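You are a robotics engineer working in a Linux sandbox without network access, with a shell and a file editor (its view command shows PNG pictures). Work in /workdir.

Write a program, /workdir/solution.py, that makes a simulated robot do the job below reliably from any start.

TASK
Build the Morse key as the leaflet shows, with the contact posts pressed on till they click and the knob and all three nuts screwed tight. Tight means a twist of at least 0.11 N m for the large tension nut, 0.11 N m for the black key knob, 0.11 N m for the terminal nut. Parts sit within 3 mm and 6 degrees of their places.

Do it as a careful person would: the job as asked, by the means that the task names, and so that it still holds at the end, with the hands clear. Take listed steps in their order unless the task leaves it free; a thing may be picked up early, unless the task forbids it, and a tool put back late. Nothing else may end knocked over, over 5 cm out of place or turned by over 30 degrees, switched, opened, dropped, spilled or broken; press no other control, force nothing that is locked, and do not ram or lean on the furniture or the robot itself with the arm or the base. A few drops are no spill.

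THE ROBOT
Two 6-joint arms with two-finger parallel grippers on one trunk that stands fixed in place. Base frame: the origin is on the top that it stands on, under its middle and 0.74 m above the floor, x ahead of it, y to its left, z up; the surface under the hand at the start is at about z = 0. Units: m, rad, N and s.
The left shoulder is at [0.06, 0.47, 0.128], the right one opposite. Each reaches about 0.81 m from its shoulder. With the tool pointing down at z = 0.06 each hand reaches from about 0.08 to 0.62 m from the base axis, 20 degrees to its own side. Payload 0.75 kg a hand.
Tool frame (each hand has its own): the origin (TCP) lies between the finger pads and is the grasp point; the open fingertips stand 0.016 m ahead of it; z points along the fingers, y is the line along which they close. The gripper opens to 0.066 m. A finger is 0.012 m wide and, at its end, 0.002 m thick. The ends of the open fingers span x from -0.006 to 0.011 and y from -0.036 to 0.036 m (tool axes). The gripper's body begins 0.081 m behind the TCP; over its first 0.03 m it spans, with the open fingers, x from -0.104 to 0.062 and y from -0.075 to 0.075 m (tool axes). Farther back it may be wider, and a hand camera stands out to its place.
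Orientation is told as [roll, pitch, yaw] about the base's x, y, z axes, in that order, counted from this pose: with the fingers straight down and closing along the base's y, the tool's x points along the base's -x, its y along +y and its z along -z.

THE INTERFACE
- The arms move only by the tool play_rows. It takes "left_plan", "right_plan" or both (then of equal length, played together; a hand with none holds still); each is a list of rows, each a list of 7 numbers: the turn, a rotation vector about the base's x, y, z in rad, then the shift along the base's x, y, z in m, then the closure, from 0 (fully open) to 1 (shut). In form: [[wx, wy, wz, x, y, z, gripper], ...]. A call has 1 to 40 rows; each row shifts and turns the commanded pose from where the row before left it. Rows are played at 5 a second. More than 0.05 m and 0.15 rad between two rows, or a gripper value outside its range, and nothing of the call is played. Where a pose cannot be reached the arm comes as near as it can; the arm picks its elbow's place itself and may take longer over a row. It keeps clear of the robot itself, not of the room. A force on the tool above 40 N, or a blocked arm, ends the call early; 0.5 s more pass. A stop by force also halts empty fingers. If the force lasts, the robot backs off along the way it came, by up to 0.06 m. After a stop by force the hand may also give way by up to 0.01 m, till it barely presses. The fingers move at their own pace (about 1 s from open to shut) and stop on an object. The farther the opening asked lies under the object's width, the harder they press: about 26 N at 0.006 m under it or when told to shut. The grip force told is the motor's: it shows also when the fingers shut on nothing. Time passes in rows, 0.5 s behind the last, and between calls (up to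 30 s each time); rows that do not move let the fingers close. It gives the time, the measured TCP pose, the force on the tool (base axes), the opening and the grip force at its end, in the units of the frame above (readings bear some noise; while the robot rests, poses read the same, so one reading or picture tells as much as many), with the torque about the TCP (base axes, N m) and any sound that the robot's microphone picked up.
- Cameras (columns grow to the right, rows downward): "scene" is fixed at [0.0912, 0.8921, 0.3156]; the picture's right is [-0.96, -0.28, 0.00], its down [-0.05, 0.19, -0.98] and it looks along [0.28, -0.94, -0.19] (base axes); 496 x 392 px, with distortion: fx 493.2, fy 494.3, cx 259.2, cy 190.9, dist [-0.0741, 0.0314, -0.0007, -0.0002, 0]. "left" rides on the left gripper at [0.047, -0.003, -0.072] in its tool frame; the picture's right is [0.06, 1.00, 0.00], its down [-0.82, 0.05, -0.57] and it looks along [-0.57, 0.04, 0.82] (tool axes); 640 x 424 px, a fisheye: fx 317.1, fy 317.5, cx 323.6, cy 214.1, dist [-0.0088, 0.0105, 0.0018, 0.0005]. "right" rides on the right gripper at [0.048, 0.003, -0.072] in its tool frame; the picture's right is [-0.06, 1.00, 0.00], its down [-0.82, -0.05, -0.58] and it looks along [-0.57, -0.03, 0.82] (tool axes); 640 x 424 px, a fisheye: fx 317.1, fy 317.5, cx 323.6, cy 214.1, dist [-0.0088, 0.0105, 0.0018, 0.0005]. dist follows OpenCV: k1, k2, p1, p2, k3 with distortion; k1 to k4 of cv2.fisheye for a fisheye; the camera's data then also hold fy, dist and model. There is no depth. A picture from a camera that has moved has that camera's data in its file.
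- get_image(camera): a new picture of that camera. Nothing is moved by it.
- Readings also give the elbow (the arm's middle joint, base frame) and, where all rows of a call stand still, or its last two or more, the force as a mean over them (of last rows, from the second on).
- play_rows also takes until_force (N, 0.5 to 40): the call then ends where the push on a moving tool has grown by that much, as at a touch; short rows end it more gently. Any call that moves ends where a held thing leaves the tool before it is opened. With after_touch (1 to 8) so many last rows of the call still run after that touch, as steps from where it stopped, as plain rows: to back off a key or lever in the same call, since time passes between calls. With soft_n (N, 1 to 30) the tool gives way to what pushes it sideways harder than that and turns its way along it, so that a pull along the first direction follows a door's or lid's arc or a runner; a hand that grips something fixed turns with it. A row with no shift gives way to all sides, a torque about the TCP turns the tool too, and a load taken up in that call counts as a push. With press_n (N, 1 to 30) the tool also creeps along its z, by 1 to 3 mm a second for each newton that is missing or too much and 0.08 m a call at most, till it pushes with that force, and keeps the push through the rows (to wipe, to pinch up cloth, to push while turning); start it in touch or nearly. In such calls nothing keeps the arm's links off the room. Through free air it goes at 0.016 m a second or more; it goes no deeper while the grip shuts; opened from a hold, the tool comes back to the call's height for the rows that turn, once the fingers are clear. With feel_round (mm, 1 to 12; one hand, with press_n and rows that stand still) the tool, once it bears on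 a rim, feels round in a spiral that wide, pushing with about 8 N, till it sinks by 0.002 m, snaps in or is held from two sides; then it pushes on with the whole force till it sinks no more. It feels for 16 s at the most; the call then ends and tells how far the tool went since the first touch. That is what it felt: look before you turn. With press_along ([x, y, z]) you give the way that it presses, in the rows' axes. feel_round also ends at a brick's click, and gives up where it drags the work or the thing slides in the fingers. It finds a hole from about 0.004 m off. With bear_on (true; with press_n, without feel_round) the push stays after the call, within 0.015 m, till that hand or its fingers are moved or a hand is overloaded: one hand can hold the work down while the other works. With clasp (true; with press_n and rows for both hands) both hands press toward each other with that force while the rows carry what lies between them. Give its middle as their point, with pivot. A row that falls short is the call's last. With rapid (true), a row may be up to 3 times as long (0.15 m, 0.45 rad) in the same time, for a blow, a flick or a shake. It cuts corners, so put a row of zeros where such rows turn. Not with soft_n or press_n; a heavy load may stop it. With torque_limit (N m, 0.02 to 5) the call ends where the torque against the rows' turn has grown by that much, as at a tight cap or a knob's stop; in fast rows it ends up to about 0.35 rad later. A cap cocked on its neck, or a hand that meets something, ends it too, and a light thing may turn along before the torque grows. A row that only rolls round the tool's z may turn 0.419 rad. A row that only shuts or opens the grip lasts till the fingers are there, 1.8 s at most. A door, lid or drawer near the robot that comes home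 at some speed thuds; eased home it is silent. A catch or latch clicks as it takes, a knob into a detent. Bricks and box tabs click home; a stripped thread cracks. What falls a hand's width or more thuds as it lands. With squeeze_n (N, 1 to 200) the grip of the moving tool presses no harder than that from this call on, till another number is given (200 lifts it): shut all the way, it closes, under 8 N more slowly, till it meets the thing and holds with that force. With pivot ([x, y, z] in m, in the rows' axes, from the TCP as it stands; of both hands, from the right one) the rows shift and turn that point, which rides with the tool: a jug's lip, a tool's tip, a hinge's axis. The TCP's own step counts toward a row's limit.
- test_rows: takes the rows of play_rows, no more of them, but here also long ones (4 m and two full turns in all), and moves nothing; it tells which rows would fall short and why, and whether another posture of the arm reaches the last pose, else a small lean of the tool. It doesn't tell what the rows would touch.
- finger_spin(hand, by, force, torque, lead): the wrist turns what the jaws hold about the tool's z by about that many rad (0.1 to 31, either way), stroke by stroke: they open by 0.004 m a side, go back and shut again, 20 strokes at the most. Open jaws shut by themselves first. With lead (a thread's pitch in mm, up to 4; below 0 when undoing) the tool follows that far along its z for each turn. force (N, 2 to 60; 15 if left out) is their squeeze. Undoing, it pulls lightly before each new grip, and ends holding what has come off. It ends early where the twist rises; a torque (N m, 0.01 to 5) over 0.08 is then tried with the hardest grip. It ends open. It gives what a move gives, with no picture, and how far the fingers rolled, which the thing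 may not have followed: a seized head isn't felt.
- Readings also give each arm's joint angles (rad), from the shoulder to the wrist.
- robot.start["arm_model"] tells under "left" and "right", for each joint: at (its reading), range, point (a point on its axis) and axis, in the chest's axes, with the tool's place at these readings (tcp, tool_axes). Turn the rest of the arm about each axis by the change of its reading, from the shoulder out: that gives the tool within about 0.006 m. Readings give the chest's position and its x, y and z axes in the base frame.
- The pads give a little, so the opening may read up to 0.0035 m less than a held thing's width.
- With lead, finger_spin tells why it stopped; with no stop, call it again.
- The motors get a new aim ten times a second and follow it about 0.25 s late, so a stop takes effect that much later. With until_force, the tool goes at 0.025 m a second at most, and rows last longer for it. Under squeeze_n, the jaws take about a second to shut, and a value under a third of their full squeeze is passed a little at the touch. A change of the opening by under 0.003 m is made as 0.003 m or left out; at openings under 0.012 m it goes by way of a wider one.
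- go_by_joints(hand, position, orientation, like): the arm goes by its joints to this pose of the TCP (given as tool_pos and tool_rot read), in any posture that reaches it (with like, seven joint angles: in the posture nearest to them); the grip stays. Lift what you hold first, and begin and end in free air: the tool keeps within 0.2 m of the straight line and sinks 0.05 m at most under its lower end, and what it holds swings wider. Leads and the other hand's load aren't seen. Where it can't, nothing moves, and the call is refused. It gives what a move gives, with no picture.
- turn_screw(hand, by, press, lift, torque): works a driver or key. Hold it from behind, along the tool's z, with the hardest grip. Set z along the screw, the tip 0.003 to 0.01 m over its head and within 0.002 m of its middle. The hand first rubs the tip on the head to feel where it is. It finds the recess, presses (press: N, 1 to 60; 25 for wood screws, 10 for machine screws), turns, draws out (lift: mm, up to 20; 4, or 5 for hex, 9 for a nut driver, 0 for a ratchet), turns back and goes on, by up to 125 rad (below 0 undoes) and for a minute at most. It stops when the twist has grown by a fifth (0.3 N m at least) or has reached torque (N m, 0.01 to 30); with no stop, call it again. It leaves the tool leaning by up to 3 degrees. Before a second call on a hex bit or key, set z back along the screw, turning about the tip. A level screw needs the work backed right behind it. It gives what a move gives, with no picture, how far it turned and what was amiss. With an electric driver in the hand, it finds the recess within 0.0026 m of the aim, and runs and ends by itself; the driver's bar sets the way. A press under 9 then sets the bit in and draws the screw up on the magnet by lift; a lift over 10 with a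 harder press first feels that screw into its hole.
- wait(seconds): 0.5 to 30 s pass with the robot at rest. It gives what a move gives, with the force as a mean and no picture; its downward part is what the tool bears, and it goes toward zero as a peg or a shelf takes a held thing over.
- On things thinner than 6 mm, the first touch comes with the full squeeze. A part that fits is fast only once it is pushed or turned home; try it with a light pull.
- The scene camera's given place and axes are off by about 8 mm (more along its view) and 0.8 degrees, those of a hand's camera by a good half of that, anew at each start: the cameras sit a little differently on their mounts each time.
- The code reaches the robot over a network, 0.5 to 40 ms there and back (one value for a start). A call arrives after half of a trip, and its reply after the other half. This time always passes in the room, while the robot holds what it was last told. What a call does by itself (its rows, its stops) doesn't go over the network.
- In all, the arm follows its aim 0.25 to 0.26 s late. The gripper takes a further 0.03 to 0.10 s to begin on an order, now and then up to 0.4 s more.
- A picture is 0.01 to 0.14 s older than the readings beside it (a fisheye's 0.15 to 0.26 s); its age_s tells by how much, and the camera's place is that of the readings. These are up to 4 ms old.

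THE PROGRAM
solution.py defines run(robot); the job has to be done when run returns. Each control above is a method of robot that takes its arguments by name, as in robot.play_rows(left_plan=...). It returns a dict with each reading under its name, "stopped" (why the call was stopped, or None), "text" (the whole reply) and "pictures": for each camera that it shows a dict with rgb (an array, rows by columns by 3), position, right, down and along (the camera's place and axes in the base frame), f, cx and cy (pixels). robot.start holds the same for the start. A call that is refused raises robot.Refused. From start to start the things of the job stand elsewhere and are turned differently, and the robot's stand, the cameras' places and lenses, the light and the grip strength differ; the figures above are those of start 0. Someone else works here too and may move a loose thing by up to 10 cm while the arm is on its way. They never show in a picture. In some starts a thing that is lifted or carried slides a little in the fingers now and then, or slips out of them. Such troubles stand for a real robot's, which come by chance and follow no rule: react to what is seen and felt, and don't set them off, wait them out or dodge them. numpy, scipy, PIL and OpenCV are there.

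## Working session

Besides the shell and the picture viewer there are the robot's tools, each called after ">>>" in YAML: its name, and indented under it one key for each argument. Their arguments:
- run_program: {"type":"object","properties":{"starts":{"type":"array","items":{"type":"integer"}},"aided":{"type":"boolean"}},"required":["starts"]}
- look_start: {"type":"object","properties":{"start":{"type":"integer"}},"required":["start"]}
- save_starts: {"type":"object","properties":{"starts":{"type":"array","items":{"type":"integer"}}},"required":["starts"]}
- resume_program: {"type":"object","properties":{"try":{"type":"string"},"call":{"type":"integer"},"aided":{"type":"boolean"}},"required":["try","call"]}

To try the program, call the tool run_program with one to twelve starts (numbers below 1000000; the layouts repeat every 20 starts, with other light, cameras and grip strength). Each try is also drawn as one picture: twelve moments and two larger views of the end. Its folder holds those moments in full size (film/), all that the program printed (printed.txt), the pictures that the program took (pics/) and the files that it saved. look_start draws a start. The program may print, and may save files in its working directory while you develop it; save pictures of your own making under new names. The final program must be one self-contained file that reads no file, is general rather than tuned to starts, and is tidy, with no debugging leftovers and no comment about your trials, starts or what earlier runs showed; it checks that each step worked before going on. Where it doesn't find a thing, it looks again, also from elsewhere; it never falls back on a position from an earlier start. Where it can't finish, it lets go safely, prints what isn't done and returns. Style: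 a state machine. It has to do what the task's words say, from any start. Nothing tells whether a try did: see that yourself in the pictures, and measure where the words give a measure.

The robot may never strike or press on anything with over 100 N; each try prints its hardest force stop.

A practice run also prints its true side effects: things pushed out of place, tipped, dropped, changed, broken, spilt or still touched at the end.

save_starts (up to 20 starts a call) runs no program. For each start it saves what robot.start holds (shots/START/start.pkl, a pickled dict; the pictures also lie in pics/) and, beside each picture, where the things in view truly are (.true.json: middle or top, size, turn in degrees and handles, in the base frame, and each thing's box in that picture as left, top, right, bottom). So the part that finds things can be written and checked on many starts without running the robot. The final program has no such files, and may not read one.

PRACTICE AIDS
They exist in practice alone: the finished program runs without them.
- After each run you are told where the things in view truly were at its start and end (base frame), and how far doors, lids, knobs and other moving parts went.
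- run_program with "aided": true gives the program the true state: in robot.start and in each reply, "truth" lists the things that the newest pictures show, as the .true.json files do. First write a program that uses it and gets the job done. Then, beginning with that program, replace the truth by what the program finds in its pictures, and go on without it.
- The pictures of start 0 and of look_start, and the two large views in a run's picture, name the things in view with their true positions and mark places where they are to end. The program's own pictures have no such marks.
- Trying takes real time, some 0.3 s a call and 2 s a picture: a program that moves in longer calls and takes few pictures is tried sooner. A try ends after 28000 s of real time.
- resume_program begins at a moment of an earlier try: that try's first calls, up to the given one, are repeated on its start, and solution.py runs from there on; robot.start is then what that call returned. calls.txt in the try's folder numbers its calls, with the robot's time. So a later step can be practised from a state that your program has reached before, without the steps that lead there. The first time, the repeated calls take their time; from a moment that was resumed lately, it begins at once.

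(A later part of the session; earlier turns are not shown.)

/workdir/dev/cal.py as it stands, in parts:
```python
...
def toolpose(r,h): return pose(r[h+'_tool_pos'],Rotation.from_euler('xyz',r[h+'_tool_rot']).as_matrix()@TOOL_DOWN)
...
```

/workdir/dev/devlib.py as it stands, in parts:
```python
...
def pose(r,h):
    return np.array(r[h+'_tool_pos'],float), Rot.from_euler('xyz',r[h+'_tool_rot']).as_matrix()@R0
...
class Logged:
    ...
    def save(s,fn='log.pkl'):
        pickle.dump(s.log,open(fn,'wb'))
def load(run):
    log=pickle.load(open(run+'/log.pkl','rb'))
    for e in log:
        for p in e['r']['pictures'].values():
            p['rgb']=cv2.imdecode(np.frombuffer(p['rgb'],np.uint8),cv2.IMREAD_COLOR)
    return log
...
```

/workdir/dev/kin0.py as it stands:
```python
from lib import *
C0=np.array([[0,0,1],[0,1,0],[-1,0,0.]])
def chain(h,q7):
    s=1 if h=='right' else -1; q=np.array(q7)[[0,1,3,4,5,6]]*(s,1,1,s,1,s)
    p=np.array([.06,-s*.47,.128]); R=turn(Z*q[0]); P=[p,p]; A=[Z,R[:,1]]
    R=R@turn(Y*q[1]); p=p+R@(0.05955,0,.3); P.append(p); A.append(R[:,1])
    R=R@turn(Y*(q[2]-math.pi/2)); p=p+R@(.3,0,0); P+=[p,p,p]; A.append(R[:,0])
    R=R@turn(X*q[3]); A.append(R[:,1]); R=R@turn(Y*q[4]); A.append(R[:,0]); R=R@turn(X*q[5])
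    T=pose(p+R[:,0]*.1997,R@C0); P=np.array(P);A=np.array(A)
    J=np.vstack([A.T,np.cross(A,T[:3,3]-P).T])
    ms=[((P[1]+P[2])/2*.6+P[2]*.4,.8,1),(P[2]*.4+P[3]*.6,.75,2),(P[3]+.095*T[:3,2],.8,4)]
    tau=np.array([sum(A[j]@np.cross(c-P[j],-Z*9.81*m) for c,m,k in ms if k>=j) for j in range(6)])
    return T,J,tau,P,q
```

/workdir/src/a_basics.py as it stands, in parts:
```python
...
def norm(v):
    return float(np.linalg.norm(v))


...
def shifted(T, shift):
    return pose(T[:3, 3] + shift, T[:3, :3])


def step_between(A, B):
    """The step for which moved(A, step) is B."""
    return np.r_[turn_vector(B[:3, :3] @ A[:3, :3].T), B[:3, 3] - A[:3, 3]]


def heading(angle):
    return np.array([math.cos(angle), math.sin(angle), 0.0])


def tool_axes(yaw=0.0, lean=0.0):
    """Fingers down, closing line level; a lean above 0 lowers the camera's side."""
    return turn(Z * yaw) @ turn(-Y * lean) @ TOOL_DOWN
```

```bash
cd /workdir
cat > tmp/o.py <<'EOF'
import sys; sys.path.insert(0,'/workdir/dev')
from kin0 import *; from cal import *
U=np.r_[[1/DEG]*3,[1000]*3]
for run in('runs/004_start1',):
    log=load(run); last=log[0]['r']; cum=None
    for e in log:
        if e['name']!='play_rows': continue
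        h='left' if 'left_plan' in e['kw'] else 'right'; rows=np.array(e['kw'][h+'_plan'])
        if e['tag']=='steps':
            if cum is None: cum=np.zeros(6); T0=toolpose(last,h); q0=np.array(last[h+'_joint angles'])
            cum+=rows[:,:6].sum(0); r=e['r']
            print(len(rows),cum[3:]*1000,step_between(T0,toolpose(r,h))*U,r[h+'_ft_force'],((np.array(r[h+'_joint angles'])-q0)*1000)[[0,1,3,4,5,6]],round(r['clock']-last['clock'],2))
        last=e['r']
print(last['text'])
EOF
python tmp/o.py
```

```text
2 [-27.2  -1.5 -42.2] [ -2.23   1.39   0.4  -23.4   -2.3  -47.1 ] [7.5, 8.8, 2.1] [  38.    0.  159.   -1. -113.   32.] 0.9
1 [-27.2  -1.5 -42.2] [ -2.23   1.39   0.4  -23.6   -2.5  -48.2 ] [6.3, 7.3, 2.2] [  38.    0.  162.   -1. -117.   32.] 0.7
1 [-27.2  -1.5 -42.2] [ -2.23   1.39   0.4  -23.7   -2.5  -48.2 ] [5.6, 6.4, 1.3] [  38.    0.  164.   -1. -117.   32.] 0.7
1 [-27.2  -1.5 -42.2] [ -2.23   1.39   0.4  -23.8   -2.5  -48.3 ] [5.6, 6.8, 1.7] [  38.   -1.  164.   -1. -117.   32.] 0.7
1 [-26.2  -1.5 -42.2] [ -2.23   1.39   0.4  -23.8   -2.5  -48.3 ] [3.1, 5.0, 0.8] [  38.   -1.  164.   -1. -117.   32.] 0.7
1 [-25.2  -1.5 -42.2] [ -2.23   1.39   0.4  -23.8   -2.5  -48.3 ] [0.2, 1.8, -1.1] [  38.   -1.  164.   -1. -117.   32.] 0.7
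1 [-24.2  -1.5 -42.2] [ -2.23   1.39   0.4  -23.7   -2.5  -48.2 ] [-2.5, -1.5, -2.7] [  38.   -1.  164.   -1. -117.   32.] 0.8
1 [-23.2  -1.5 -42.2] [ -2.23   1.33   0.4  -23.1   -2.8  -48.1 ] [-5.6, -7.1, -3.6] [  36.   -1.  164.   -1. -117.   28.] 0.7
1 [-22.2  -1.5 -42.2] [ -2.11   1.33   0.4  -22.5   -3.2  -47.9 ] [-5.4, -7.9, -4.1] [  36.   -1.  162.   -1. -117.   28.] 0.7
1 [-21.2  -1.5 -42.2] [ -2.06   1.21   0.39 -21.3   -3.   -47.  ] [-7.6, -9.3, -2.6] [  35.   -1.  161.   -1. -117.   27.] 0.7
1 [-22.2  -1.5 -42.2] [ -1.94   1.21   0.39 -21.    -2.8  -46.6 ] [2.3, 4.5, 0.9] [  35.   -1.  159.   -1. -117.   27.] 0.7
1 [-23.2  -1.5 -42.2] [ -1.94   1.21   0.39 -21.    -2.8  -46.6 ] [4.1, 6.6, 2.6] [  35.   -1.  159.   -1. -117.   27.] 0.7
1 [-24.2  -1.5 -42.2] [ -2.06   1.21   0.39 -21.1   -2.9  -46.7 ] [2.6, 4.1, 1.9] [  35.   -1.  159.   -1. -117.   27.] 0.7
1 [-25.2  -1.5 -42.2] [ -2.11   1.33   0.4  -21.5   -3.5  -48.2 ] [7.0, 8.3, 2.7] [  35.   -1.  164.   -1. -119.   27.] 0.7
1 [-26.2  -1.5 -42.2] [ -2.11   1.33   0.4  -22.    -3.3  -48.2 ] [6.1, 8.8, 2.4] [  35.   -1.  164.   -1. -119.   28.] 0.7
1 [-27.2  -1.5 -42.2] [ -2.23   1.39   0.28 -23.4   -3.3  -48.8 ] [7.6, 10.2, 2.3] [  38.   -1.  166.   -1. -120.   32.] 0.8
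1 [-28.2  -1.5 -42.2] [ -2.23   1.39   0.28 -24.3   -3.1  -49.4 ] [7.9, 10.3, 2.7] [  38.   -1.  169.   -1. -122.   32.] 0.7
1 [-29.2  -1.5 -42.2] [ -2.45   1.51   0.28 -25.9   -2.6  -50.2 ] [8.5, 10.1, 2.4] [  42.   -1.  173.   -1. -122.   35.] 0.7
1 [-29.2  -0.5 -42.2] [ -2.45   1.51   0.28 -26.1   -2.6  -50.2 ] [3.3, 2.9, -0.7] [  43.   -1.  173.   -1. -122.   37.] 0.7
1 [-29.2   0.5 -42.2] [ -2.34   1.45   0.28 -26.8   -2.3  -50.  ] [-1.6, -3.2, -3.4] [  45.   -1.  173.   -1. -122.   39.] 0.7
1 [-29.2   1.5 -42.2] [ -2.34   1.45   0.28 -26.7   -2.   -49.7 ] [-3.7, -8.1, -4.0] [  45.   -1.  171.   -1. -122.   39.] 0.7
1 [-29.2   2.5 -42.2] [ -2.     1.22   0.34 -26.1   -0.6  -48.  ] [-4.0, -9.4, -4.1] [  45.   -1.  166.   -1. -122.   39.] 0.7
1 [-29.2   3.5 -42.2] [ -2.     1.22   0.34 -27.2    0.1  -47.3 ] [-5.0, -8.5, -4.4] [  49.   -1.  164.   -1. -120.   42.] 0.7
1 [-29.2   4.5 -42.2] [ -1.88   1.1    0.34 -27.4    1.4  -45.9 ] [-5.9, -9.8, -3.6] [  50.   -1.  159.   -1. -119.   44.] 0.8
1 [-29.2   3.5 -42.2] [ -1.83   1.1    0.39 -27.     2.1  -45.1 ] [2.1, 1.7, 2.6] [  50.   -1.  155.   -1. -115.   44.] 0.7
1 [-29.2   2.5 -42.2] [ -1.83   1.1    0.39 -27.     2.1  -45.2 ] [2.4, 5.1, 3.2] [  50.   -1.  155.   -3. -117.   44.] 0.7
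1 [-29.2   1.5 -42.2] [ -1.88   1.1    0.39 -27.3    1.4  -46.4 ] [4.3, 7.9, 3.0] [  50.   -1.  161.   -3. -119.   44.] 0.7
1 [-29.2   0.5 -42.2] [ -1.94   1.21   0.39 -27.4    1.3  -46.5 ] [4.8, 9.4, 3.1] [  50.   -1.  161.   -3. -119.   42.] 0.7
1 [-29.2  -0.5 -42.2] [ -2.23   1.33   0.4  -28.2   -0.3  -48.8 ] [5.7, 10.4, 2.5] [  49.   -1.  169.   -3. -122.   42.] 0.7
1 [-29.2  -1.5 -42.2] [ -2.34   1.39   0.4  -27.8   -1.9  -50.8 ] [6.7, 11.2, 2.6] [  47.   -3.  175.   -3. -124.   39.] 0.7
1 [-29.2  -2.5 -42.2] [ -2.51   1.5    0.4  -28.3   -2.5  -51.5 ] [7.5, 12.7, 1.1] [  47.   -3.  178.   -3. -126.   39.] 0.7
1 [-29.2  -3.5 -42.2] [ -2.63   1.62   0.4  -28.6   -3.2  -52.7 ] [7.7, 14.1, 1.4] [  47.   -3.  183.   -3. -127.   39.] 0.7
1 [-29.2  -3.5 -41.2] [ -2.63   1.62   0.4  -28.4   -3.4  -52.7 ] [3.6, 7.3, -1.8] [  47.   -3.  183.   -3. -127.   39.] 0.8
1 [-29.2  -3.5 -40.2] [ -2.63   1.62   0.4  -28.3   -3.5  -52.6 ] [3.9, 7.9, -2.8] [  45.   -3.  183.   -3. -127.   39.] 0.7
1 [-29.2  -3.5 -39.2] [ -2.74   1.62   0.4  -28.7   -4.1  -52.4 ] [2.1, 5.1, -3.3] [  45.   -3.  183.   -3. -124.   39.] 0.7
1 [-29.2  -3.5 -38.2] [ -2.91   1.85   0.46 -28.8   -4.8  -51.9 ] [0.0, 1.6, -5.4] [  45.   -5.  182.   -3. -119.   39.] 0.7
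1 [-29.2  -3.5 -37.2] [ -3.03   1.79   0.41 -29.1   -5.3  -51.6 ] [-0.7, 0.7, -4.9] [  45.   -5.  182.   -3. -115.   37.] 0.7
1 [-29.2  -3.5 -36.2] [ -3.03   1.79   0.41 -29.1   -5.3  -51.2 ] [0.2, 1.2, -6.6] [  45.   -5.  182.   -3. -115.   37.] 0.7
1 [-29.2  -3.5 -37.2] [ -3.03   1.79   0.41 -29.    -5.2  -50.9 ] [-0.6, 0.0, -6.6] [  45.   -5.  182.   -3. -115.   37.] 0.7
1 [-29.2  -3.5 -38.2] [ -2.91   1.85   0.41 -28.8   -5.1  -50.7 ] [1.4, 3.2, -3.0] [  45.   -5.  180.   -3. -115.   37.] 0.7
1 [-29.2  -3.5 -39.2] [ -2.86   1.73   0.4  -28.6   -4.9  -50.5 ] [2.3, 4.7, -2.3] [  45.   -5.  180.   -3. -115.   37.] 0.7
1 [-29.2  -3.5 -40.2] [ -2.63   1.62   0.4  -28.2   -4.6  -50.5 ] [5.9, 10.8, 1.2] [  45.   -6.  180.   -3. -120.   37.] 0.8
1 [-29.2  -3.5 -41.2] [ -2.51   1.56   0.4  -27.4   -4.   -50.5 ] [7.4, 13.3, 2.2] [  43.   -6.  182.   -3. -124.   37.] 0.7
1 [-29.2  -3.5 -42.2] [ -2.46   1.39   0.4  -27.3   -3.9  -51.3 ] [6.5, 11.7, 2.4] [  43.   -6.  183.   -3. -127.   35.] 0.7
1 [-29.2  -3.5 -43.2] [ -2.34   1.39   0.4  -27.2   -3.7  -51.7 ] [7.2, 11.5, 2.2] [  43.   -6.  185.   -3. -131.   35.] 0.7
1 [-29.2  -3.5 -44.2] [ -2.34   1.39   0.4  -27.1   -3.7  -51.7 ] [6.1, 11.3, 1.6] [  43.   -6.  185.   -3. -131.   35.] 0.7
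clock: 66.7
left_tool_pos: [0.2492, 0.3513, 0.2573]
left_tool_rot: [-0.012, -0.005, 0.001]
left_ft_force: [1.4, -0.4, 0.4]
left_mean force: [0.92, -0.73, 0.2]
left_torque: [0.02, -0.01, 0.05]
left_finger_gap: 0.0659
left_grasp_force: 0.0
left_joint angles: [0.553, -0.45, 0.0, 1.909, 0.009, 1.672, 0.555]
left_elbow: [-0.005, 0.5099, 0.4241]
right_tool_pos: [0.3202, -0.1892, 0.1594]
right_tool_rot: [0.0, 0.309, -0.002]
right_ft_force: [8.9, 8.7, -0.2]
right_mean force: [10.11, 9.36, 0.48]
right_torque: [0.08, 0.04, -0.02]
right_finger_gap: 0.0
right_grasp_force: 19.7
right_joint angles: [0.719, 0.248, 0.0, 1.506, 0.202, 1.623, 0.707]
right_elbow: [0.159, -0.3839, 0.4041]
right joints allow a turn about the tool's z of: [2.269, -3.665]
chest position: [0.0001, -0.0001, 0.128]
chest axes: [[1.0, 0.0, 0.0], [0.0, 1.0, 0.0], [0.0, 0.0, 1.0]]
```

```bash
cd /workdir; cat > src/d_arm.py <<'EOF'
# --------------------------------------------------------------------------
# An arm's kinematics
# --------------------------------------------------------------------------

MOVING_JOINTS = [0, 1, 3, 4, 5, 6]
TOOL_IN_WRIST = np.array([[0, 0, 1.0], [0, 1, 0], [-1, 0, 0]])
ELBOW_OFFSET = math.atan2(0.05955, 0.3)


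def about(axis, angle):
    c, s = math.cos(angle), math.sin(angle)
    R = np.eye(3)
    i, j = (axis + 1) % 3, (axis + 2) % 3
    R[i, i], R[i, j], R[j, i], R[j, j] = c, -s, s, c
    return R


class Arm:
    """Waist, shoulder, elbow and a spherical wrist; the left arm's angles are mirrored onto the right's."""

    def __init__(self, start, side):
        model = start["arm_model"][side]
        points = np.array(model["point"])
        mirror = math.copysign(1, model["axis"][0][2])
        self.signs = np.array([mirror, 1, 1, mirror, 1, mirror])
        self.limits = np.array(model["range"])[MOVING_JOINTS]
        self.shoulder = points[1] + start["chest position"]
        self.upper = norm(points[3] - points[1])
        self.fore = norm(points[5] - points[3])
        self.hand = norm(model["tcp"] - points[5])

    def angles(self, reading):
        return np.array(reading)[MOVING_JOINTS] * self.signs

    def forward(self, q):
        """The tool's pose, and its turn and shift per radian of each joint."""
        waist = about(2, q[0])
        elbow = self.shoulder + self.upper * (waist @ about(1, q[1] + ELBOW_OFFSET))[:, 2]
        forearm = waist @ about(1, q[1] + q[2] - math.pi / 2)
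        wrist = elbow + self.fore * forearm[:, 0]
        rolled = forearm @ about(0, q[3])
        hand = rolled @ about(1, q[4]) @ about(0, q[5])
        tcp = wrist + self.hand * hand[:, 0]
        axes = np.array([Z, waist[:, 1], waist[:, 1], forearm[:, 0], rolled[:, 1], hand[:, 0]])
        places = np.array([self.shoulder, self.shoulder, elbow, wrist, wrist, wrist])
        return pose(tcp, hand @ TOOL_IN_WRIST), np.vstack([axes.T, np.cross(axes, tcp - places).T])

    def backward(self, T):
        """The joint angles for a tool pose with the elbow up, or None out of reach."""
        way = T[:3, 3] - self.hand * T[:3, 2] - self.shoulder
        span = norm(way)
        if not 0.1 < span < self.upper + self.fore - 1e-4:
            return None
        waist = math.atan2(way[1], way[0])
        rise = math.atan2(way[2], math.hypot(way[0], way[1]))
        upper = rise + math.acos((self.upper ** 2 + span ** 2 - self.fore ** 2) / (2 * self.upper * span))
        fore = rise - math.acos((self.fore ** 2 + span ** 2 - self.upper ** 2) / (2 * self.fore * span))
        shoulder = math.pi / 2 - upper - ELBOW_OFFSET
        W = (about(2, waist) @ about(1, -fore)).T @ T[:3, :3] @ TOOL_IN_WRIST.T
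        return np.array([waist, shoulder, math.pi / 2 - fore - shoulder, math.atan2(W[1, 0], -W[2, 0]),
                         math.acos(max(-1.0, min(1.0, W[0, 0]))), math.atan2(W[0, 1], W[0, 2])])
EOF
cat > solution.py <<'EOF'
import sys; sys.path.insert(0,'/workdir/dev')
from lib import *
from devlib import Logged
U=np.r_[[1/DEG]*3,[1000]*3]
def toolpose(r,h): return pose(r[h+'_tool_pos'],Rotation.from_euler('xyz',r[h+'_tool_rot']).as_matrix()@TOOL_DOWN)
def run(robot):
    robot=Logged(robot)
    try: body(robot)
    finally: robot.save()
def body(robot):
    h='right'; A=Arm(robot.start,h)
    r=robot.play_rows(left_plan=[[0,0,0,-.01,.02,0,0]]*10)
    print(robot.test_rows(right_plan=[[0,0,0,.001,0,0,0]])['text'])
    def rep(tag,r,C):
        T=toolpose(r,h); q=A.backward(T); J=A.forward(q)[1]
        tau=J.T@np.r_[r[h+'_torque'],r.get(h+'_mean force',r[h+'_ft_force'])]
        print(f'{tag:10s}',step_between(C,T)*U,'dq',((q-A.backward(C))*1000).round(0),'tau',tau,round(r['clock'],1))
    def play(steps,**kw): return robot.play_rows(right_plan=[list(map(float,s))+[0] for s in steps],**kw)
    def dither(C,amps,hold=1,a=np.array([6,6,-10,10,12,10])*1e-3):
        q=A.backward(C); P=[C]
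        for k,m in enumerate(amps): P+=[A.forward(q+a*m*(-1)**k)[0]]*hold
        P+=[C,C]
        return play([np.zeros(6)]+[step_between(x,y) for x,y in zip(P,P[1:])])
    for p in((.33,-.07,.12),(.3,-.3,.1)):
        C=pose(p,tool_axes(0.3)); print(A.backward(C))
        robot.tag='go'; r=robot.go_by_joints(hand=h,position=list(p),orientation=[0,0,0.3]); rep('joints',r,C)
        rep('wait',robot.wait(seconds=1),C)
        for k in range(2): rep('dither2',dither(C,np.linspace(2.5,.4,8),2),C)
        rep('dither1',dither(C,np.linspace(3,.4,10),1),C)
        for d in((10,0,0),(-10,0,0),(0,10,0),(0,-10,0),(0,0,10),(0,0,-10),(1,0,0),(0,1,0),(0,0,1)):
            d=np.array(d)*MM; C=shifted(C,d); rep(str(d*1000),play([np.r_[0,0,0,d]]),C)
            rep('  dither',dither(C,np.linspace(2.5,.4,8),2),C)
        for d in((10,0,0),(-10,0,0),(10,0,0),(-1,0,0),(-1,0,0),(0,0,-10),(0,0,10),(0,0,-10),(0,0,1)):
            d=np.array(d)*MM; C=shifted(C,d); rep(str(d*1000),play([np.r_[0,0,0,d]]),C)
        rep('  dither',dither(C,np.linspace(2.5,.4,8),2),C)
EOF
```

```text
(no output)
```

>>> run_program:
  starts: [1]

```text
start 1: the program ran to its end; ended at 144 s after 68 calls; force stops 0; side effects: none; picture: runs/006_start1/film.png
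truly, at the start (base frame, m): brass bearing cradle middle [0.438, 0.136, 0.027], turned 74.0 degrees; coil spring middle [0.297, -0.236, 0.02], turned 11.0 degrees; brass key lever middle [0.388, -0.361, 0.022], turned -32.0 degrees; white bush middle [0.165, -0.109, 0.007], turned 104.0 degrees; brown finger plate middle [0.38, -0.31, 0.02], turned -90.0 degrees; green collar middle [0.398, 0.213, 0.015], turned -169.0 degrees; red collar middle [0.199, -0.28, 0.015], turned -31.0 degrees; contact post middle [0.433, -0.002, 0.017], turned -95.0 degrees; contact post middle [0.472, 0.018, 0.007], turned -135.0 degrees; large tension nut middle [0.292, -0.185, 0.017], turned 28.0 degrees; black key knob middle [0.29, -0.31, 0.024], turned -90.0 degrees; terminal nut middle [0.193, -0.031, 0.017], turned -147.0 degrees; terminal nut middle [0.217, 0.188, 0.017], turned 117.0 degrees; morse key base middle [0.32, -0.07, 0.043], turned -90.0 degrees; beige job board middle [0.32, -0.07, 0.012], turned -90.0 degrees; morse key leaflet middle [0.589, -0.074, 0.133], turned -90.0 degrees
truly, at the end (base frame, m): brass bearing cradle middle [0.438, 0.136, 0.027], turned 74.0 degrees; coil spring middle [0.297, -0.236, 0.02], turned 11.0 degrees; brass key lever middle [0.388, -0.361, 0.022], turned -32.0 degrees; white bush middle [0.165, -0.109, 0.007], turned 104.0 degrees; brown finger plate middle [0.38, -0.31, 0.02], turned -90.0 degrees; green collar middle [0.398, 0.213, 0.015], turned -169.0 degrees; red collar middle [0.199, -0.28, 0.015], turned -31.0 degrees; contact post middle [0.433, -0.002, 0.017], turned -95.0 degrees; contact post middle [0.472, 0.018, 0.007], turned -135.0 degrees; large tension nut middle [0.292, -0.185, 0.017], turned 28.0 degrees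; black key knob middle [0.29, -0.31, 0.024], turned -90.0 degrees; terminal nut middle [0.193, -0.031, 0.017], turned -147.0 degrees; terminal nut middle [0.217, 0.188, 0.017], turned 117.0 degrees; morse key base middle [0.32, -0.07, 0.043], turned -90.0 degrees; beige job board middle [0.32, -0.07, 0.012], turned -90.0 degrees; duster middle [0.302, 0.401, 0.018], its own corners [[0.232, 0.376, 0.001], [0.18, 0.428, 0.007], [0.45, 0.406, 0.001], [0.328, 0.286, 0.001]], 28% lying open
-10.6 ] dq [ 2. 24. 14. -3. -7. -1.] tau [ 0.01  2.11  1.72 -0.08 -0.44 -0.01] 109.0
  dither   [-0.85  1.18  0.29 -2.4  -0.9  -5.1 ] dq [ 2. 16.  2. -0.  8. -3.] tau [ 0.44  0.96  0.86  0.09 -0.11 -0.08] 113.3
[  0.   0. -10.] [-0.19  0.24  0.11 -0.2   0.1   1.4 ] dq [ 1.  1. -6. -0. 11. -1.] tau [ 0.35 -1.42 -1.61  0.1   0.07 -0.04] 114.0
  dither   [-0.71  0.92  0.12 -1.9  -1.7  -4.3 ] dq [-0. 12.  3. -1.  5. -2.] tau [ 0.13  0.09 -0.54  0.   -0.2  -0.03] 118.3
[1. 0. 0.] [-0.71  0.92  0.12 -2.9  -1.7  -4.3 ] dq [ 2.  9.  6. -1.  5. -0.] tau [ 0.25  0.64  1.25  0.06  0.61 -0.02] 119.0
  dither   [-0.67  0.81  0.12 -1.2  -1.2  -5.  ] dq [-0. 14.  3. -2.  1. -1.] tau [-0.28  0.27 -0.36 -0.1  -0.55 -0.  ] 123.3
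[0. 1. 0.] [-0.67  0.81  0.   -1.5  -1.8  -4.9 ] dq [-1. 12.  5. -2.  1. -0.] tau [-0.52  0.75  1.88 -0.24  0.56  0.02] 124.0
  dither   [-0.96  0.96  0.24 -1.7  -2.   -5.2 ] dq [ 1. 15.  3. -4.  5. -2.] tau [-0.07  0.24 -1.16 -0.17 -0.61 -0.02] 128.3
[0. 0. 1.] [-0.96  0.96  0.24 -1.7  -2.   -6.1 ] dq [ 1. 16.  5. -4.  2. -2.] tau [ 0.07  0.75 -0.17  0.02 -0.62  0.05] 129.1
  dither   [-0.77  1.14  0.23 -1.8  -1.7  -4.4 ] dq [-1. 14.  1.  0.  9. -6.] tau [-0.09  0.05 -1.14 -0.02 -0.5  -0.01] 133.4
[10.  0.  0.] [-0.42  0.77  0.23 -4.7  -2.7  -3.  ] dq [ 0. -3. 14.  2.  4. -4.] tau [0.55 0.7  3.69 0.34 2.31 0.01] 134.1
[-10.   0.   0.] [-0.86  1.41  0.01 -0.7  -2.1  -6.5 ] dq [-6. 23. -1.  2.  7. -7.] tau [-0.13 -0.1  -3.57 -0.08 -2.    0.  ] 134.8
[10.  0.  0.] [-0.49  0.81  0.12 -4.8  -1.8  -3.  ] dq [ 3. -1. 12.  1.  5.  1.] tau [-0.01  0.82  3.84 -0.01  2.14  0.01] 135.5
[-1.  0.  0.] [-0.46  0.7   0.12 -3.4  -1.7  -2.8 ] dq [ 2.  2.  9.  0.  4. -1.] tau [0.54 0.87 3.48 0.32 1.76 0.  ] 136.2
[-1.  0.  0.] [-0.46  0.7   0.12 -2.1  -1.8  -2.8 ] dq [-1.  5.  5.  0.  5. -3.] tau [-0.03  0.43  2.21  0.01  1.17  0.02] 136.9
[  0.   0. -10.] [-0.05  0.16  0.11 -1.   -0.7   1.5 ] dq [-1. -4. -1.  1.  8. -3.] tau [ 0.2  -1.65 -2.13  0.15 -0.19  0.02] 137.6
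[ 0.  0. 10.] [-0.6   0.95  0.12 -2.8  -2.6  -6.8 ] dq [-2. 11. 13.  1. -4. -5.] tau [0.45 1.37 2.84 0.28 0.76 0.04] 138.3
[  0.   0. -10.] [-0.07  0.22  0.23 -0.6  -0.9   1.4 ] dq [-2. -3. -2.  1.  9. -7.] tau [-0.12 -1.49 -1.57 -0.08  0.1   0.  ] 139.1
[0. 0. 1.] [-0.07  0.22  0.11 -0.6  -0.9  -0.  ] dq [-2. -1.  1.  1.  4. -5.] tau [ 0.21 -0.75 -0.33  0.15  0.16  0.01] 139.8
  dither   [-0.85  1.    0.12 -2.   -1.4  -4.3 ] dq [ 2. 14.  1. -3.  8.  1.] tau [ 0.5   0.78  0.21  0.24 -0.34 -0.01] 144.1
```

```bash
cd /workdir; head -72 runs/006_start1/printed.txt | cut -c1-170
```

```text
every row is in reach
[0.98 0.46 1.28 0.   1.4  0.68]
joints     [-1.05  0.7  -0.22 -1.   -4.7  -5.9 ] dq [-4.  4. 14. -0.  4.  0.] tau [-0.11  1.08  4.48 -0.12  3.25  0.  ] 3.9
wait       [-0.91  0.62 -0.17 -0.8  -4.   -6.3 ] dq [-3.  4. 14.  0.  1. -0.] tau [-0.28  1.28  4.57 -0.18  3.25  0.01] 5.4
dither2    [ -1.09   0.8    0.29  -1.7   -1.3  -10.5 ] dq [ 1. 17.  8.  1. -1. -4.] tau [ 0.27 -1.07 -2.24  0.22 -1.04  0.04] 9.7
dither2    [-0.95  0.73  0.18 -0.3  -1.3  -9.7 ] dq [-1. 17.  5.  1. -1. -5.] tau [ 0.06 -1.36 -1.82  0.15 -0.62  0.01] 14.0
dither1    [ -1.54   0.9    0.13  -1.5   -2.9  -12.6 ] dq [ 0. 19. 11. -2.  0. -2.] tau [-0.18 -0.13 -0.06 -0.01  0.19  0.01] 17.1
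[10.  0.  0.] [-0.77  0.36  0.12 -3.7  -2.1  -5.8 ] dq [ 5.  0. 19. -3. -5.  3.] tau [-0.1   1.28  4.74  0.05  3.03 -0.  ] 17.8
  dither   [ -1.29   0.68   0.24  -0.8   -1.5  -11.2 ] dq [ 1. 20.  6. -3.  0. -3.] tau [ 0.52 -0.68 -2.    0.25 -1.25 -0.01] 22.1
[-10.   0.   0.] [ -2.08   1.27   0.2    0.5   -2.3  -20.2 ] dq [-3. 39.  5. -2. -1. -6.] tau [-0.37  0.3  -3.64 -0.21 -3.13 -0.04] 22.9
  dither   [ -1.78   1.31   0.02  -1.    -2.8  -18.4 ] dq [-2. 30. 13.  1. -5. -3.] tau [-0.35  1.11 -0.83 -0.08 -1.07 -0.  ] 27.3
[ 0. 10.  0.] [-0.55  0.43 -0.11 -1.1  -4.5  -7.8 ] dq [ -4.  -2.  30.   1. -16.  -2.] tau [-0.04  1.93  5.16  0.06  3.08  0.02] 28.0
  dither   [-1.2   0.77  0.24 -1.8  -3.7  -9.7 ] dq [-1.  9. 18. -0. -2. -5.] tau [-0.24  1.37  4.37  0.02  2.88  0.03] 32.3
[  0. -10.   0.] [ -2.24   1.4    0.26  -2.7   -1.   -20.3 ] dq [ 4. 39.  5. -1.  2. -0.] tau [ 0.77 -0.9  -5.13  0.36 -3.5   0.03] 33.0
  dither   [ -1.86   0.99  -0.21  -1.7   -1.6  -16.8 ] dq [ 3. 30.  8. -4. -2.  7.] tau [ 0.21  2.44  3.15 -0.02  1.14 -0.04] 37.3
[ 0.  0. 10.] [ -2.4    1.36  -0.14  -2.1   -3.   -22.9 ] dq [ 2. 36. 19. -4. -7.  5.] tau [0.57 2.98 2.19 0.19 0.09 0.01] 38.0
  dither   [ -1.43   0.94  -0.04  -0.2   -1.7  -15.  ] dq [-1. 25. 10. -0. -5. -1.] tau [-0.11 -0.16 -2.33  0.04 -1.93  0.01] 42.3
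[  0.   0. -10.] [ -1.27   0.81  -0.05  -0.7   -2.1  -10.6 ] dq [-1. 18.  6. -1.  2.  0.] tau [ 0.03 -1.37 -3.51  0.1  -1.94 -0.02] 43.1
  dither   [ -1.47   0.69  -0.1   -1.2   -2.6  -12.5 ] dq [ 1. 19. 12. -4. -3.  3.] tau [ 0.49  1.4   2.81  0.1   1.36 -0.05] 47.5
[1. 0. 0.] [ -1.47   0.69  -0.1   -2.1   -2.6  -12.4 ] dq [ 2. 17. 15. -4. -4.  5.] tau [-0.1   1.7   2.92 -0.08  1.32 -0.01] 48.2
  dither   [ -1.12   0.91   0.12  -1.5   -2.6  -13.4 ] dq [ -1.  16.  19.   2. -10.  -4.] tau [-0.09  0.68  0.22  0.07 -0.21 -0.  ] 52.5
[0. 1. 0.] [ -1.12   0.91   0.12  -1.5   -3.5  -13.2 ] dq [ -2.  14.  23.   2. -11.  -5.] tau [-0.26  1.66  2.95  0.    1.4  -0.01] 53.2
  dither   [ -1.09   0.62   0.06  -1.8   -1.8  -10.5 ] dq [ 2. 14. 13. -2. -5.  1.] tau [-0.3  -1.13 -2.87 -0.04 -1.53 -0.  ] 57.5
[0. 0. 1.] [ -1.09   0.62   0.06  -1.9   -2.   -11.5 ] dq [ 2. 14. 17. -2. -9.  1.] tau [-0.15  1.44  2.09  0.03  0.78 -0.  ] 58.2
  dither   [ -1.18   0.71   0.12  -2.2   -2.1  -11.3 ] dq [ 2. 14. 15. -1. -5. -0.] tau [0.32 0.05 0.19 0.23 0.16 0.01] 62.5
[10.  0.  0.] [-0.59  0.36  0.12 -4.4  -2.6  -6.4 ] dq [  5.  -4.  29.  -1. -13.   3.] tau [0.3  1.44 4.77 0.26 3.   0.06] 63.2
[-10.   0.   0.] [ -1.16   0.66   0.12   0.    -2.6  -11.6 ] dq [-2. 17. 12. -2. -5. -4.] tau [-0.58 -1.46 -3.34 -0.14 -1.77  0.02] 63.9
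[10.  0.  0.] [-0.65  0.34  0.23 -4.1  -2.7  -7.2 ] dq [  4.  -3.  30.  -2. -14.   1.] tau [0.21 1.54 4.81 0.17 2.98 0.04] 64.7
[-1.  0.  0.] [-0.65  0.34  0.12 -2.7  -2.4  -6.9 ] dq [  2.   1.  23.  -2. -10.   1.] tau [-0.07  1.63  4.78  0.09  2.91  0.08] 65.4
[-1.  0.  0.] [-0.65  0.34  0.12 -1.7  -2.4  -6.9 ] dq [ 1.  3. 19. -2. -9. -1.] tau [ 0.2  -1.38 -0.46  0.14  0.38 -0.01] 66.1
[  0.   0. -10.] [-0.34  0.13  0.17 -1.3  -1.9  -2.6 ] dq [ 1. -2. 12. -2. -4. -2.] tau [-0.01 -2.15 -1.95  0.07 -0.33  0.01] 66.8
[ 0.  0. 10.] [-0.86  0.45  0.12 -2.3  -3.3  -9.4 ] dq [  1.   3.  26.  -2. -13.  -1.] tau [-0.37  1.77  4.41 -0.07  2.56  0.03] 67.5
[  0.   0. -10.] [-0.34  0.13  0.23 -1.2  -1.8  -2.9 ] dq [ 1. -1. 12. -2. -5. -3.] tau [-0.27 -2.39 -1.87 -0.03 -0.15  0.01] 68.2
[0. 0. 1.] [-0.34  0.13  0.23 -1.2  -1.9  -4.3 ] dq [ 0. -1. 16. -2. -9. -3.] tau [ 0.08 -1.57 -1.37  0.15 -0.32  0.04] 68.9
  dither   [-1.22  0.46  0.12 -0.6  -1.9  -9.9 ] dq [ 1. 16.  7. -6. -1.  0.] tau [-0.33 -1.11 -1.4  -0.05 -0.4  -0.01] 73.2
[ 0.62 -0.11  2.14  0.    1.11  0.32]
joints     [-1.1   1.22  0.01 -0.7   0.3  -7.8 ] dq [ 4. 29. -3. -4.  2.  6.] tau [ 0.39 -0.21 -3.8   0.12 -2.09 -0.02] 74.9
wait       [-1.13  1.15  0.01 -1.1  -0.2  -7.5 ] dq [ 5. 26. -1. -5.  2.  7.] tau [ 0.29 -0.09 -3.56  0.1  -2.16  0.  ] 76.4
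dither2    [-0.76  0.72  0.   -0.7  -1.5  -5.5 ] dq [-0. 16.  3. -4. -1.  1.] tau [-0.46  0.   -1.32 -0.2  -1.14  0.02] 80.7
dither2    [-0.76  0.72  0.12 -0.9  -1.6  -5.2 ] dq [-0. 14.  4. -4. -0. -0.] tau [-0.66 -0.06 -1.08 -0.28 -0.39  0.06] 85.0
dither1    [-0.77  1.14  0.   -2.   -1.9  -5.5 ] dq [-2. 15.  4.  1.  5. -2.] tau [-0.17 -0.05 -1.13 -0.04 -0.42 -0.  ] 88.2
[10.  0.  0.] [-0.42  0.59  0.12 -4.1  -1.3  -2.8 ] dq [ 4. -1. 11. -0.  2.  2.] tau [0.36 0.97 3.86 0.31 1.93 0.04] 88.9
  dither   [-0.88  1.11 -0.05 -2.4  -1.9  -5.6 ] dq [ 0. 15.  5. -2.  5.  2.] tau [-0.25  0.59  0.16  0.01 -0.02  0.06] 93.2
[-10.   0.   0.] [-1.08  1.35  0.01 -0.1  -0.4  -7.4 ] dq [ 0. 30. -5. -2.  5.  1.] tau [-0.38  0.1  -3.45 -0.17 -2.01  0.02] 93.9
  dither   [-0.92  0.85  0.01 -2.6  -1.3  -5.5 ] dq [ 5. 13.  6. -5.  2.  7.] tau [ 0.13 -0.04 -1.74 -0.03 -1.11 -0.03] 98.2
[ 0. 10.  0.] [-0.43  0.41  0.   -3.3  -4.   -2.5 ] dq [-3. -6. 15. -2.  0. -2.] tau [-0.08  0.76  3.38 -0.16  1.57 -0.05] 98.9
  dither   [-0.45  0.88  0.29 -1.6  -1.5  -5.4 ] dq [-3. 12.  6.  3. -2. -9.] tau [ 0.39  0.46  0.23  0.14 -0.37 -0.01] 103.2
[  0. -10.   0.] [-0.67  1.17  0.35  0.4   0.8  -7.1 ] dq [-0. 29. -5.  3. -0. -7.] tau [ 0.48 -0.14 -3.85  0.22 -2.54 -0.01] 103.9
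  dither   [-0.78  0.78  0.35 -1.5  -0.9  -5.6 ] dq [ 3. 15.  4. -4. -1. -2.] tau [-0.09  0.21 -2.12  0.03 -1.48 -0.  ] 108.2
[ 0.  0. 10.] [ -1.13   1.33   0.24  -3.    -2.1  -10.6 ] dq [ 2. 24. 14. -3. -7. -1.] tau [ 0.01  2.11  1.72 -0.08 -0.44 -0.01] 109.0
  dither   [-0.85  1.18  0.29 -2.4  -0.9  -5.1 ] dq [ 2. 16.  2. -0.  8. -3.] tau [ 0.44  0.96  0.86  0.09 -0.11 -0.08] 113.3
[  0.   0. -10.] [-0.19  0.24  0.11 -0.2   0.1   1.4 ] dq [ 1.  1. -6. -0. 11. -1.] tau [ 0.35 -1.42 -1.61  0.1   0.07 -0.04] 114.0
  dither   [-0.71  0.92  0.12 -1.9  -1.7  -4.3 ] dq [-0. 12.  3. -1.  5. -2.] tau [ 0.13  0.09 -0.54  0.   -0.2  -0.03] 118.3
[1. 0. 0.] [-0.71  0.92  0.12 -2.9  -1.7  -4.3 ] dq [ 2.  9.  6. -1.  5. -0.] tau [ 0.25  0.64  1.25  0.06  0.61 -0.02] 119.0
  dither   [-0.67  0.81  0.12 -1.2  -1.2  -5.  ] dq [-0. 14.  3. -2.  1. -1.] tau [-0.28  0.27 -0.36 -0.1  -0.55 -0.  ] 123.3
[0. 1. 0.] [-0.67  0.81  0.   -1.5  -1.8  -4.9 ] dq [-1. 12.  5. -2.  1. -0.] tau [-0.52  0.75  1.88 -0.24  0.56  0.02] 124.0
  dither   [-0.96  0.96  0.24 -1.7  -2.   -5.2 ] dq [ 1. 15.  3. -4.  5. -2.] tau [-0.07  0.24 -1.16 -0.17 -0.61 -0.02] 128.3
[0. 0. 1.] [-0.96  0.96  0.24 -1.7  -2.   -6.1 ] dq [ 1. 16.  5. -4.  2. -2.] tau [ 0.07  0.75 -0.17  0.02 -0.62  0.05] 129.1
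  dither   [-0.77  1.14  0.23 -1.8  -1.7  -4.4 ] dq [-1. 14.  1.  0.  9. -6.] tau [-0.09  0.05 -1.14 -0.02 -0.5  -0.01] 133.4
[10.  0.  0.] [-0.42  0.77  0.23 -4.7  -2.7  -3.  ] dq [ 0. -3. 14.  2.  4. -4.] tau [0.55 0.7  3.69 0.34 2.31 0.01] 134.1
[-10.   0.   0.] [-0.86  1.41  0.01 -0.7  -2.1  -6.5 ] dq [-6. 23. -1.  2.  7. -7.] tau [-0.13 -0.1  -3.57 -0.08 -2.    0.  ] 134.8
[10.  0.  0.] [-0.49  0.81  0.12 -4.8  -1.8  -3.  ] dq [ 3. -1. 12.  1.  5.  1.] tau [-0.01  0.82  3.84 -0.01  2.14  0.01] 135.5
[-1.  0.  0.] [-0.46  0.7   0.12 -3.4  -1.7  -2.8 ] dq [ 2.  2.  9.  0.  4. -1.] tau [0.54 0.87 3.48 0.32 1.76 0.  ] 136.2
[-1.  0.  0.] [-0.46  0.7   0.12 -2.1  -1.8  -2.8 ] dq [-1.  5.  5.  0.  5. -3.] tau [-0.03  0.43  2.21  0.01  1.17  0.02] 136.9
[  0.   0. -10.] [-0.05  0.16  0.11 -1.   -0.7   1.5 ] dq [-1. -4. -1.  1.  8. -3.] tau [ 0.2  -1.65 -2.13  0.15 -0.19  0.02] 137.6
[ 0.  0. 10.] [-0.6   0.95  0.12 -2.8  -2.6  -6.8 ] dq [-2. 11. 13.  1. -4. -5.] tau [0.45 1.37 2.84 0.28 0.76 0.04] 138.3
[  0.   0. -10.] [-0.07  0.22  0.23 -0.6  -0.9   1.4 ] dq [-2. -3. -2.  1.  9. -7.] tau [-0.12 -1.49 -1.57 -0.08  0.1   0.  ] 139.1
[0. 0. 1.] [-0.07  0.22  0.11 -0.6  -0.9  -0.  ] dq [-2. -1.  1.  1.  4. -5.] tau [ 0.21 -0.75 -0.33  0.15  0.16  0.01] 139.8
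  dither   [-0.85  1.    0.12 -2.   -1.4  -4.3 ] dq [ 2. 14.  1. -3.  8.  1.] tau [ 0.5   0.78  0.21  0.24 -0.34 -0.01] 144.1
```

```bash
cd /workdir
python - <<'EOF'
import json,glob,numpy as np
for s in range(20):
    T={}
    for f in glob.glob(f'shots/{s}/pics/*.true.json'):
        d=json.load(open(f))
        for t in (d if isinstance(d,list) else d['things']): T[(t['name'],tuple(t['centre']))]=t
    b=np.array([t for t in T.values() if t['name']=='morse key base'][0]['centre'])
    lf=[t for t in T.values() if 'leaflet' in t['name']]
    d=lambda p:min(np.hypot(p[0]-.06,abs(p[1])-.47),9)
    o=[]
    for t in T.values():
        if t['name'] in('morse key base','beige job board','morse key leaflet','duster'): continue
        c=np.array(t['centre'])
        if d(c)>.55 or t['tilt']>5 and t['name']!='contact post' or t['foot_top_z'][0]<.005: o.append('%s(%d,%d|%d t%d r%d)'%(t['name'].split()[-1] if 'nut' not in t['name'] else t['name'][:4],c[0]*1e3,c[1]*1e3,c[2]*1e3,t['tilt'],d(c)*1e3))
    print(s,len(T),b[:2],'term',[round(d(b+(.0585,y,0)),3) for y in(-.038,.038)],'leaf',[(round((l['centre'][0]-l['size'][1]/2-b[0]-.14)*1e3),round((l['centre'][1]-b[1])*1e3),l['yaw']) for l in lf],*o)
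EOF
```

```text
0 16 [0.37 0.03] term [np.float64(0.591), np.float64(0.545)] leaf [] lever(475,-275|21 t8 r458) post(533,-10|7 t90 r659)
1 16 [ 0.32 -0.07] term [np.float64(0.482), np.float64(0.542)] leaf [(32, -4, -90.0)] bush(165,-109|7 t90 r375) post(433,-2|17 t91 r598) post(472,18|7 t90 r611)
2 16 [ 0.32 -0.07] term [np.float64(0.482), np.float64(0.542)] leaf [] collar(158,31|5 t180 r449) post(433,-32|17 t91 r575)
3 16 [ 0.37 -0.07] term [np.float64(0.517), np.float64(0.572)] leaf [(31, 30, -91.0)] cradle(494,-47|27 t0 r606) collar(469,241|7 t90 r468) post(486,-99|17 t91 r564)
4 16 [ 0.37 -0.07] term [np.float64(0.517), np.float64(0.572)] leaf [(35, -17, -90.0)] lever(468,-303|25 t27 r440) post(483,-32|17 t91 r608) term(198,-32|7 t180 r459)
5 16 [ 0.32 -0.07] term [np.float64(0.482), np.float64(0.542)] leaf [(42, -2, -90.0)] collar(157,-148|5 t180 r336) post(469,-191|10 t143 r495) post(491,-128|7 t90 r550)
6 16 [ 0.32 -0.07] term [np.float64(0.482), np.float64(0.542)] leaf [(28, 0, -90.0)] post(470,-2|7 t90 r622) post(438,-49|17 t91 r565) term(160,84|8 t90 r398)
7 16 [0.37 0.03] term [np.float64(0.591), np.float64(0.545)] leaf [(36, -4, -88.0)] cradle(476,83|27 t0 r568) post(504,-75|17 t91 r594)
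8 16 [0.32 0.03] term [np.float64(0.561), np.float64(0.513)] leaf [(30, -36, -89.0)] collar(392,340|5 t0 r356) post(478,106|7 t90 r554) larg(165,84|10 t90 r400)
9 16 [ 0.37 -0.12] term [np.float64(0.483), np.float64(0.535)] leaf [] bush(445,197|4 t180 r471) post(497,-12|17 t91 r633) term(491,128|17 t0 r550)
10 16 [0.37 0.03] term [np.float64(0.591), np.float64(0.545)] leaf [] lever(469,-280|20 t11 r450) collar(218,-39|7 t90 r459) post(473,-89|17 t91 r561) post(474,41|17 t91 r596)
11 16 [ 0.32 -0.07] term [np.float64(0.482), np.float64(0.542)] leaf [(28, 0, -90.0)] bush(158,48|4 t0 r433) collar(169,142|7 t90 r345) post(478,129|10 t143 r539)
12 16 [0.37 0.08] term [np.float64(0.565), np.float64(0.51)] leaf [(28, 0, -90.0)] cradle(494,26|27 t0 r620) spring(335,413|6 t90 r280) collar(422,392|7 t90 r370) knob(534,-237|14 t90 r528)
13 16 [0.32 0.03] term [np.float64(0.561), np.float64(0.513)] leaf [(35, 20, -90.0)] collar(170,-72|5 t0 r412) post(472,176|10 t180 r506)
14 16 [ 0.37 -0.02] term [np.float64(0.553), np.float64(0.583)] leaf [(35, 25, -91.0)] post(505,36|17 t91 r621) larg(222,-44|10 t61 r455)
15 16 [ 0.32 -0.07] term [np.float64(0.482), np.float64(0.542)] leaf [(44, -31, -90.0)] post(452,-68|17 t91 r561) term(377,256|7 t180 r382)
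16 16 [ 0.32 -0.07] term [np.float64(0.482), np.float64(0.542)] leaf [(35, -98, -89.0)] collar(158,-264|5 t0 r228)
17 16 [ 0.32 -0.02] term [np.float64(0.521), np.float64(0.553)] leaf [(35, -26, -90.0)] post(453,28|17 t91 r591) knob(171,-65|14 t0 r419)
18 16 [ 0.32 -0.12] term [np.float64(0.446), np.float64(0.502)] leaf [] spring(160,-12|6 t90 r468) lever(275,-264|26 t31 r297) post(450,31|17 t91 r587) post(442,-21|17 t91 r589) term(156,107|7 t180 r375)
19 16 [0.32 0.03] term [np.float64(0.561), np.float64(0.513)] leaf [(23, 2, -88.0)] collar(248,-284|7 t90 r264)
```

```bash
cd /workdir; cat > solution.py <<'EOF'
import sys; sys.path.insert(0,'/workdir/dev')
from lib import *
from devlib import Logged
import pickle
def toolpose(r,h): return pose(r[h+'_tool_pos'],Rotation.from_euler('xyz',r[h+'_tool_rot']).as_matrix()@TOOL_DOWN)
def run(robot):
    rng=np.random.default_rng(int(robot.start['left_tool_pos'][0]*1e4)); H=('left','right')
    A={h:Arm(robot.start,h) for h in H}; sg=dict(left=1,right=-1); out=[]
    Q={}
    for h in H:
        p=[.3,.35*sg[h],.2]; robot.go_by_joints(hand=h,position=p,orientation=[0,0,0]); Q[h]=A[h].backward(pose(p,tool_axes()))
    def go(G,n,rest=1):
        plans={}
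        for h in H:
            P=[A[h].forward(Q[h]+(G[h]-Q[h])*s)[0] for s in np.linspace(0,1,n+1)]
            plans[h+'_plan']=[list(map(float,step_between(a,b)))+[0] for a,b in zip(P,P[1:])]+[[0]*7]*rest
        r=robot.play_rows(**plans)
        if r['stopped']: print(r['stopped'])
        for h in H:
            out.append(dict(h=h,cmd=G[h],prev=Q[h],q=A[h].backward(toolpose(r,h)),f=r[h+'_ft_force'],t=r[h+'_torque'],n=n)); Q[h]=G[h]
    for k in range(14):
        G={}
        for h in H:
            while True:
                a=rng.uniform(-.3,.35)*sg[h]; rr=rng.uniform(.2,.62); p=np.r_[A[h].shoulder[:2]+rr*heading(a)[:2],rng.uniform(.10,.2)]
                if p[0]>.42: a=-sg[h]*np.arccos(.36/rr); p[:2]=A[h].shoulder[:2]+rr*heading(a)[:2]
                if abs(p[1])<.12: continue
                q=A[h].backward(pose(p,tool_axes(a+rng.uniform(-1.5,1.5),rng.choice([0,0,rng.uniform(-.5,.6)]))))
                if q is not None and .5<q[4]<2.05 and .3<q[2]<2.9: break
            G[h]=q
        go(G,int(max(np.abs(G[h]-Q[h]).sum() for h in H)/.14)+2 if max(np.abs(G[h]-Q[h]).sum() for h in H)<5 else 39)
        s=rng.choice([-1,1],6)*np.array([.03,.055,.055,.04,.04,.04])
        go({h:Q[h]+s for h in H},3); go({h:Q[h]-s*1.2 for h in H},3); go({h:Q[h]-s*.05 for h in H},1); go({h:Q[h]+s*1.1 for h in H},1,0)
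    pickle.dump(out,open('out.pkl','wb'))
EOF
```

```text
(no output)
```

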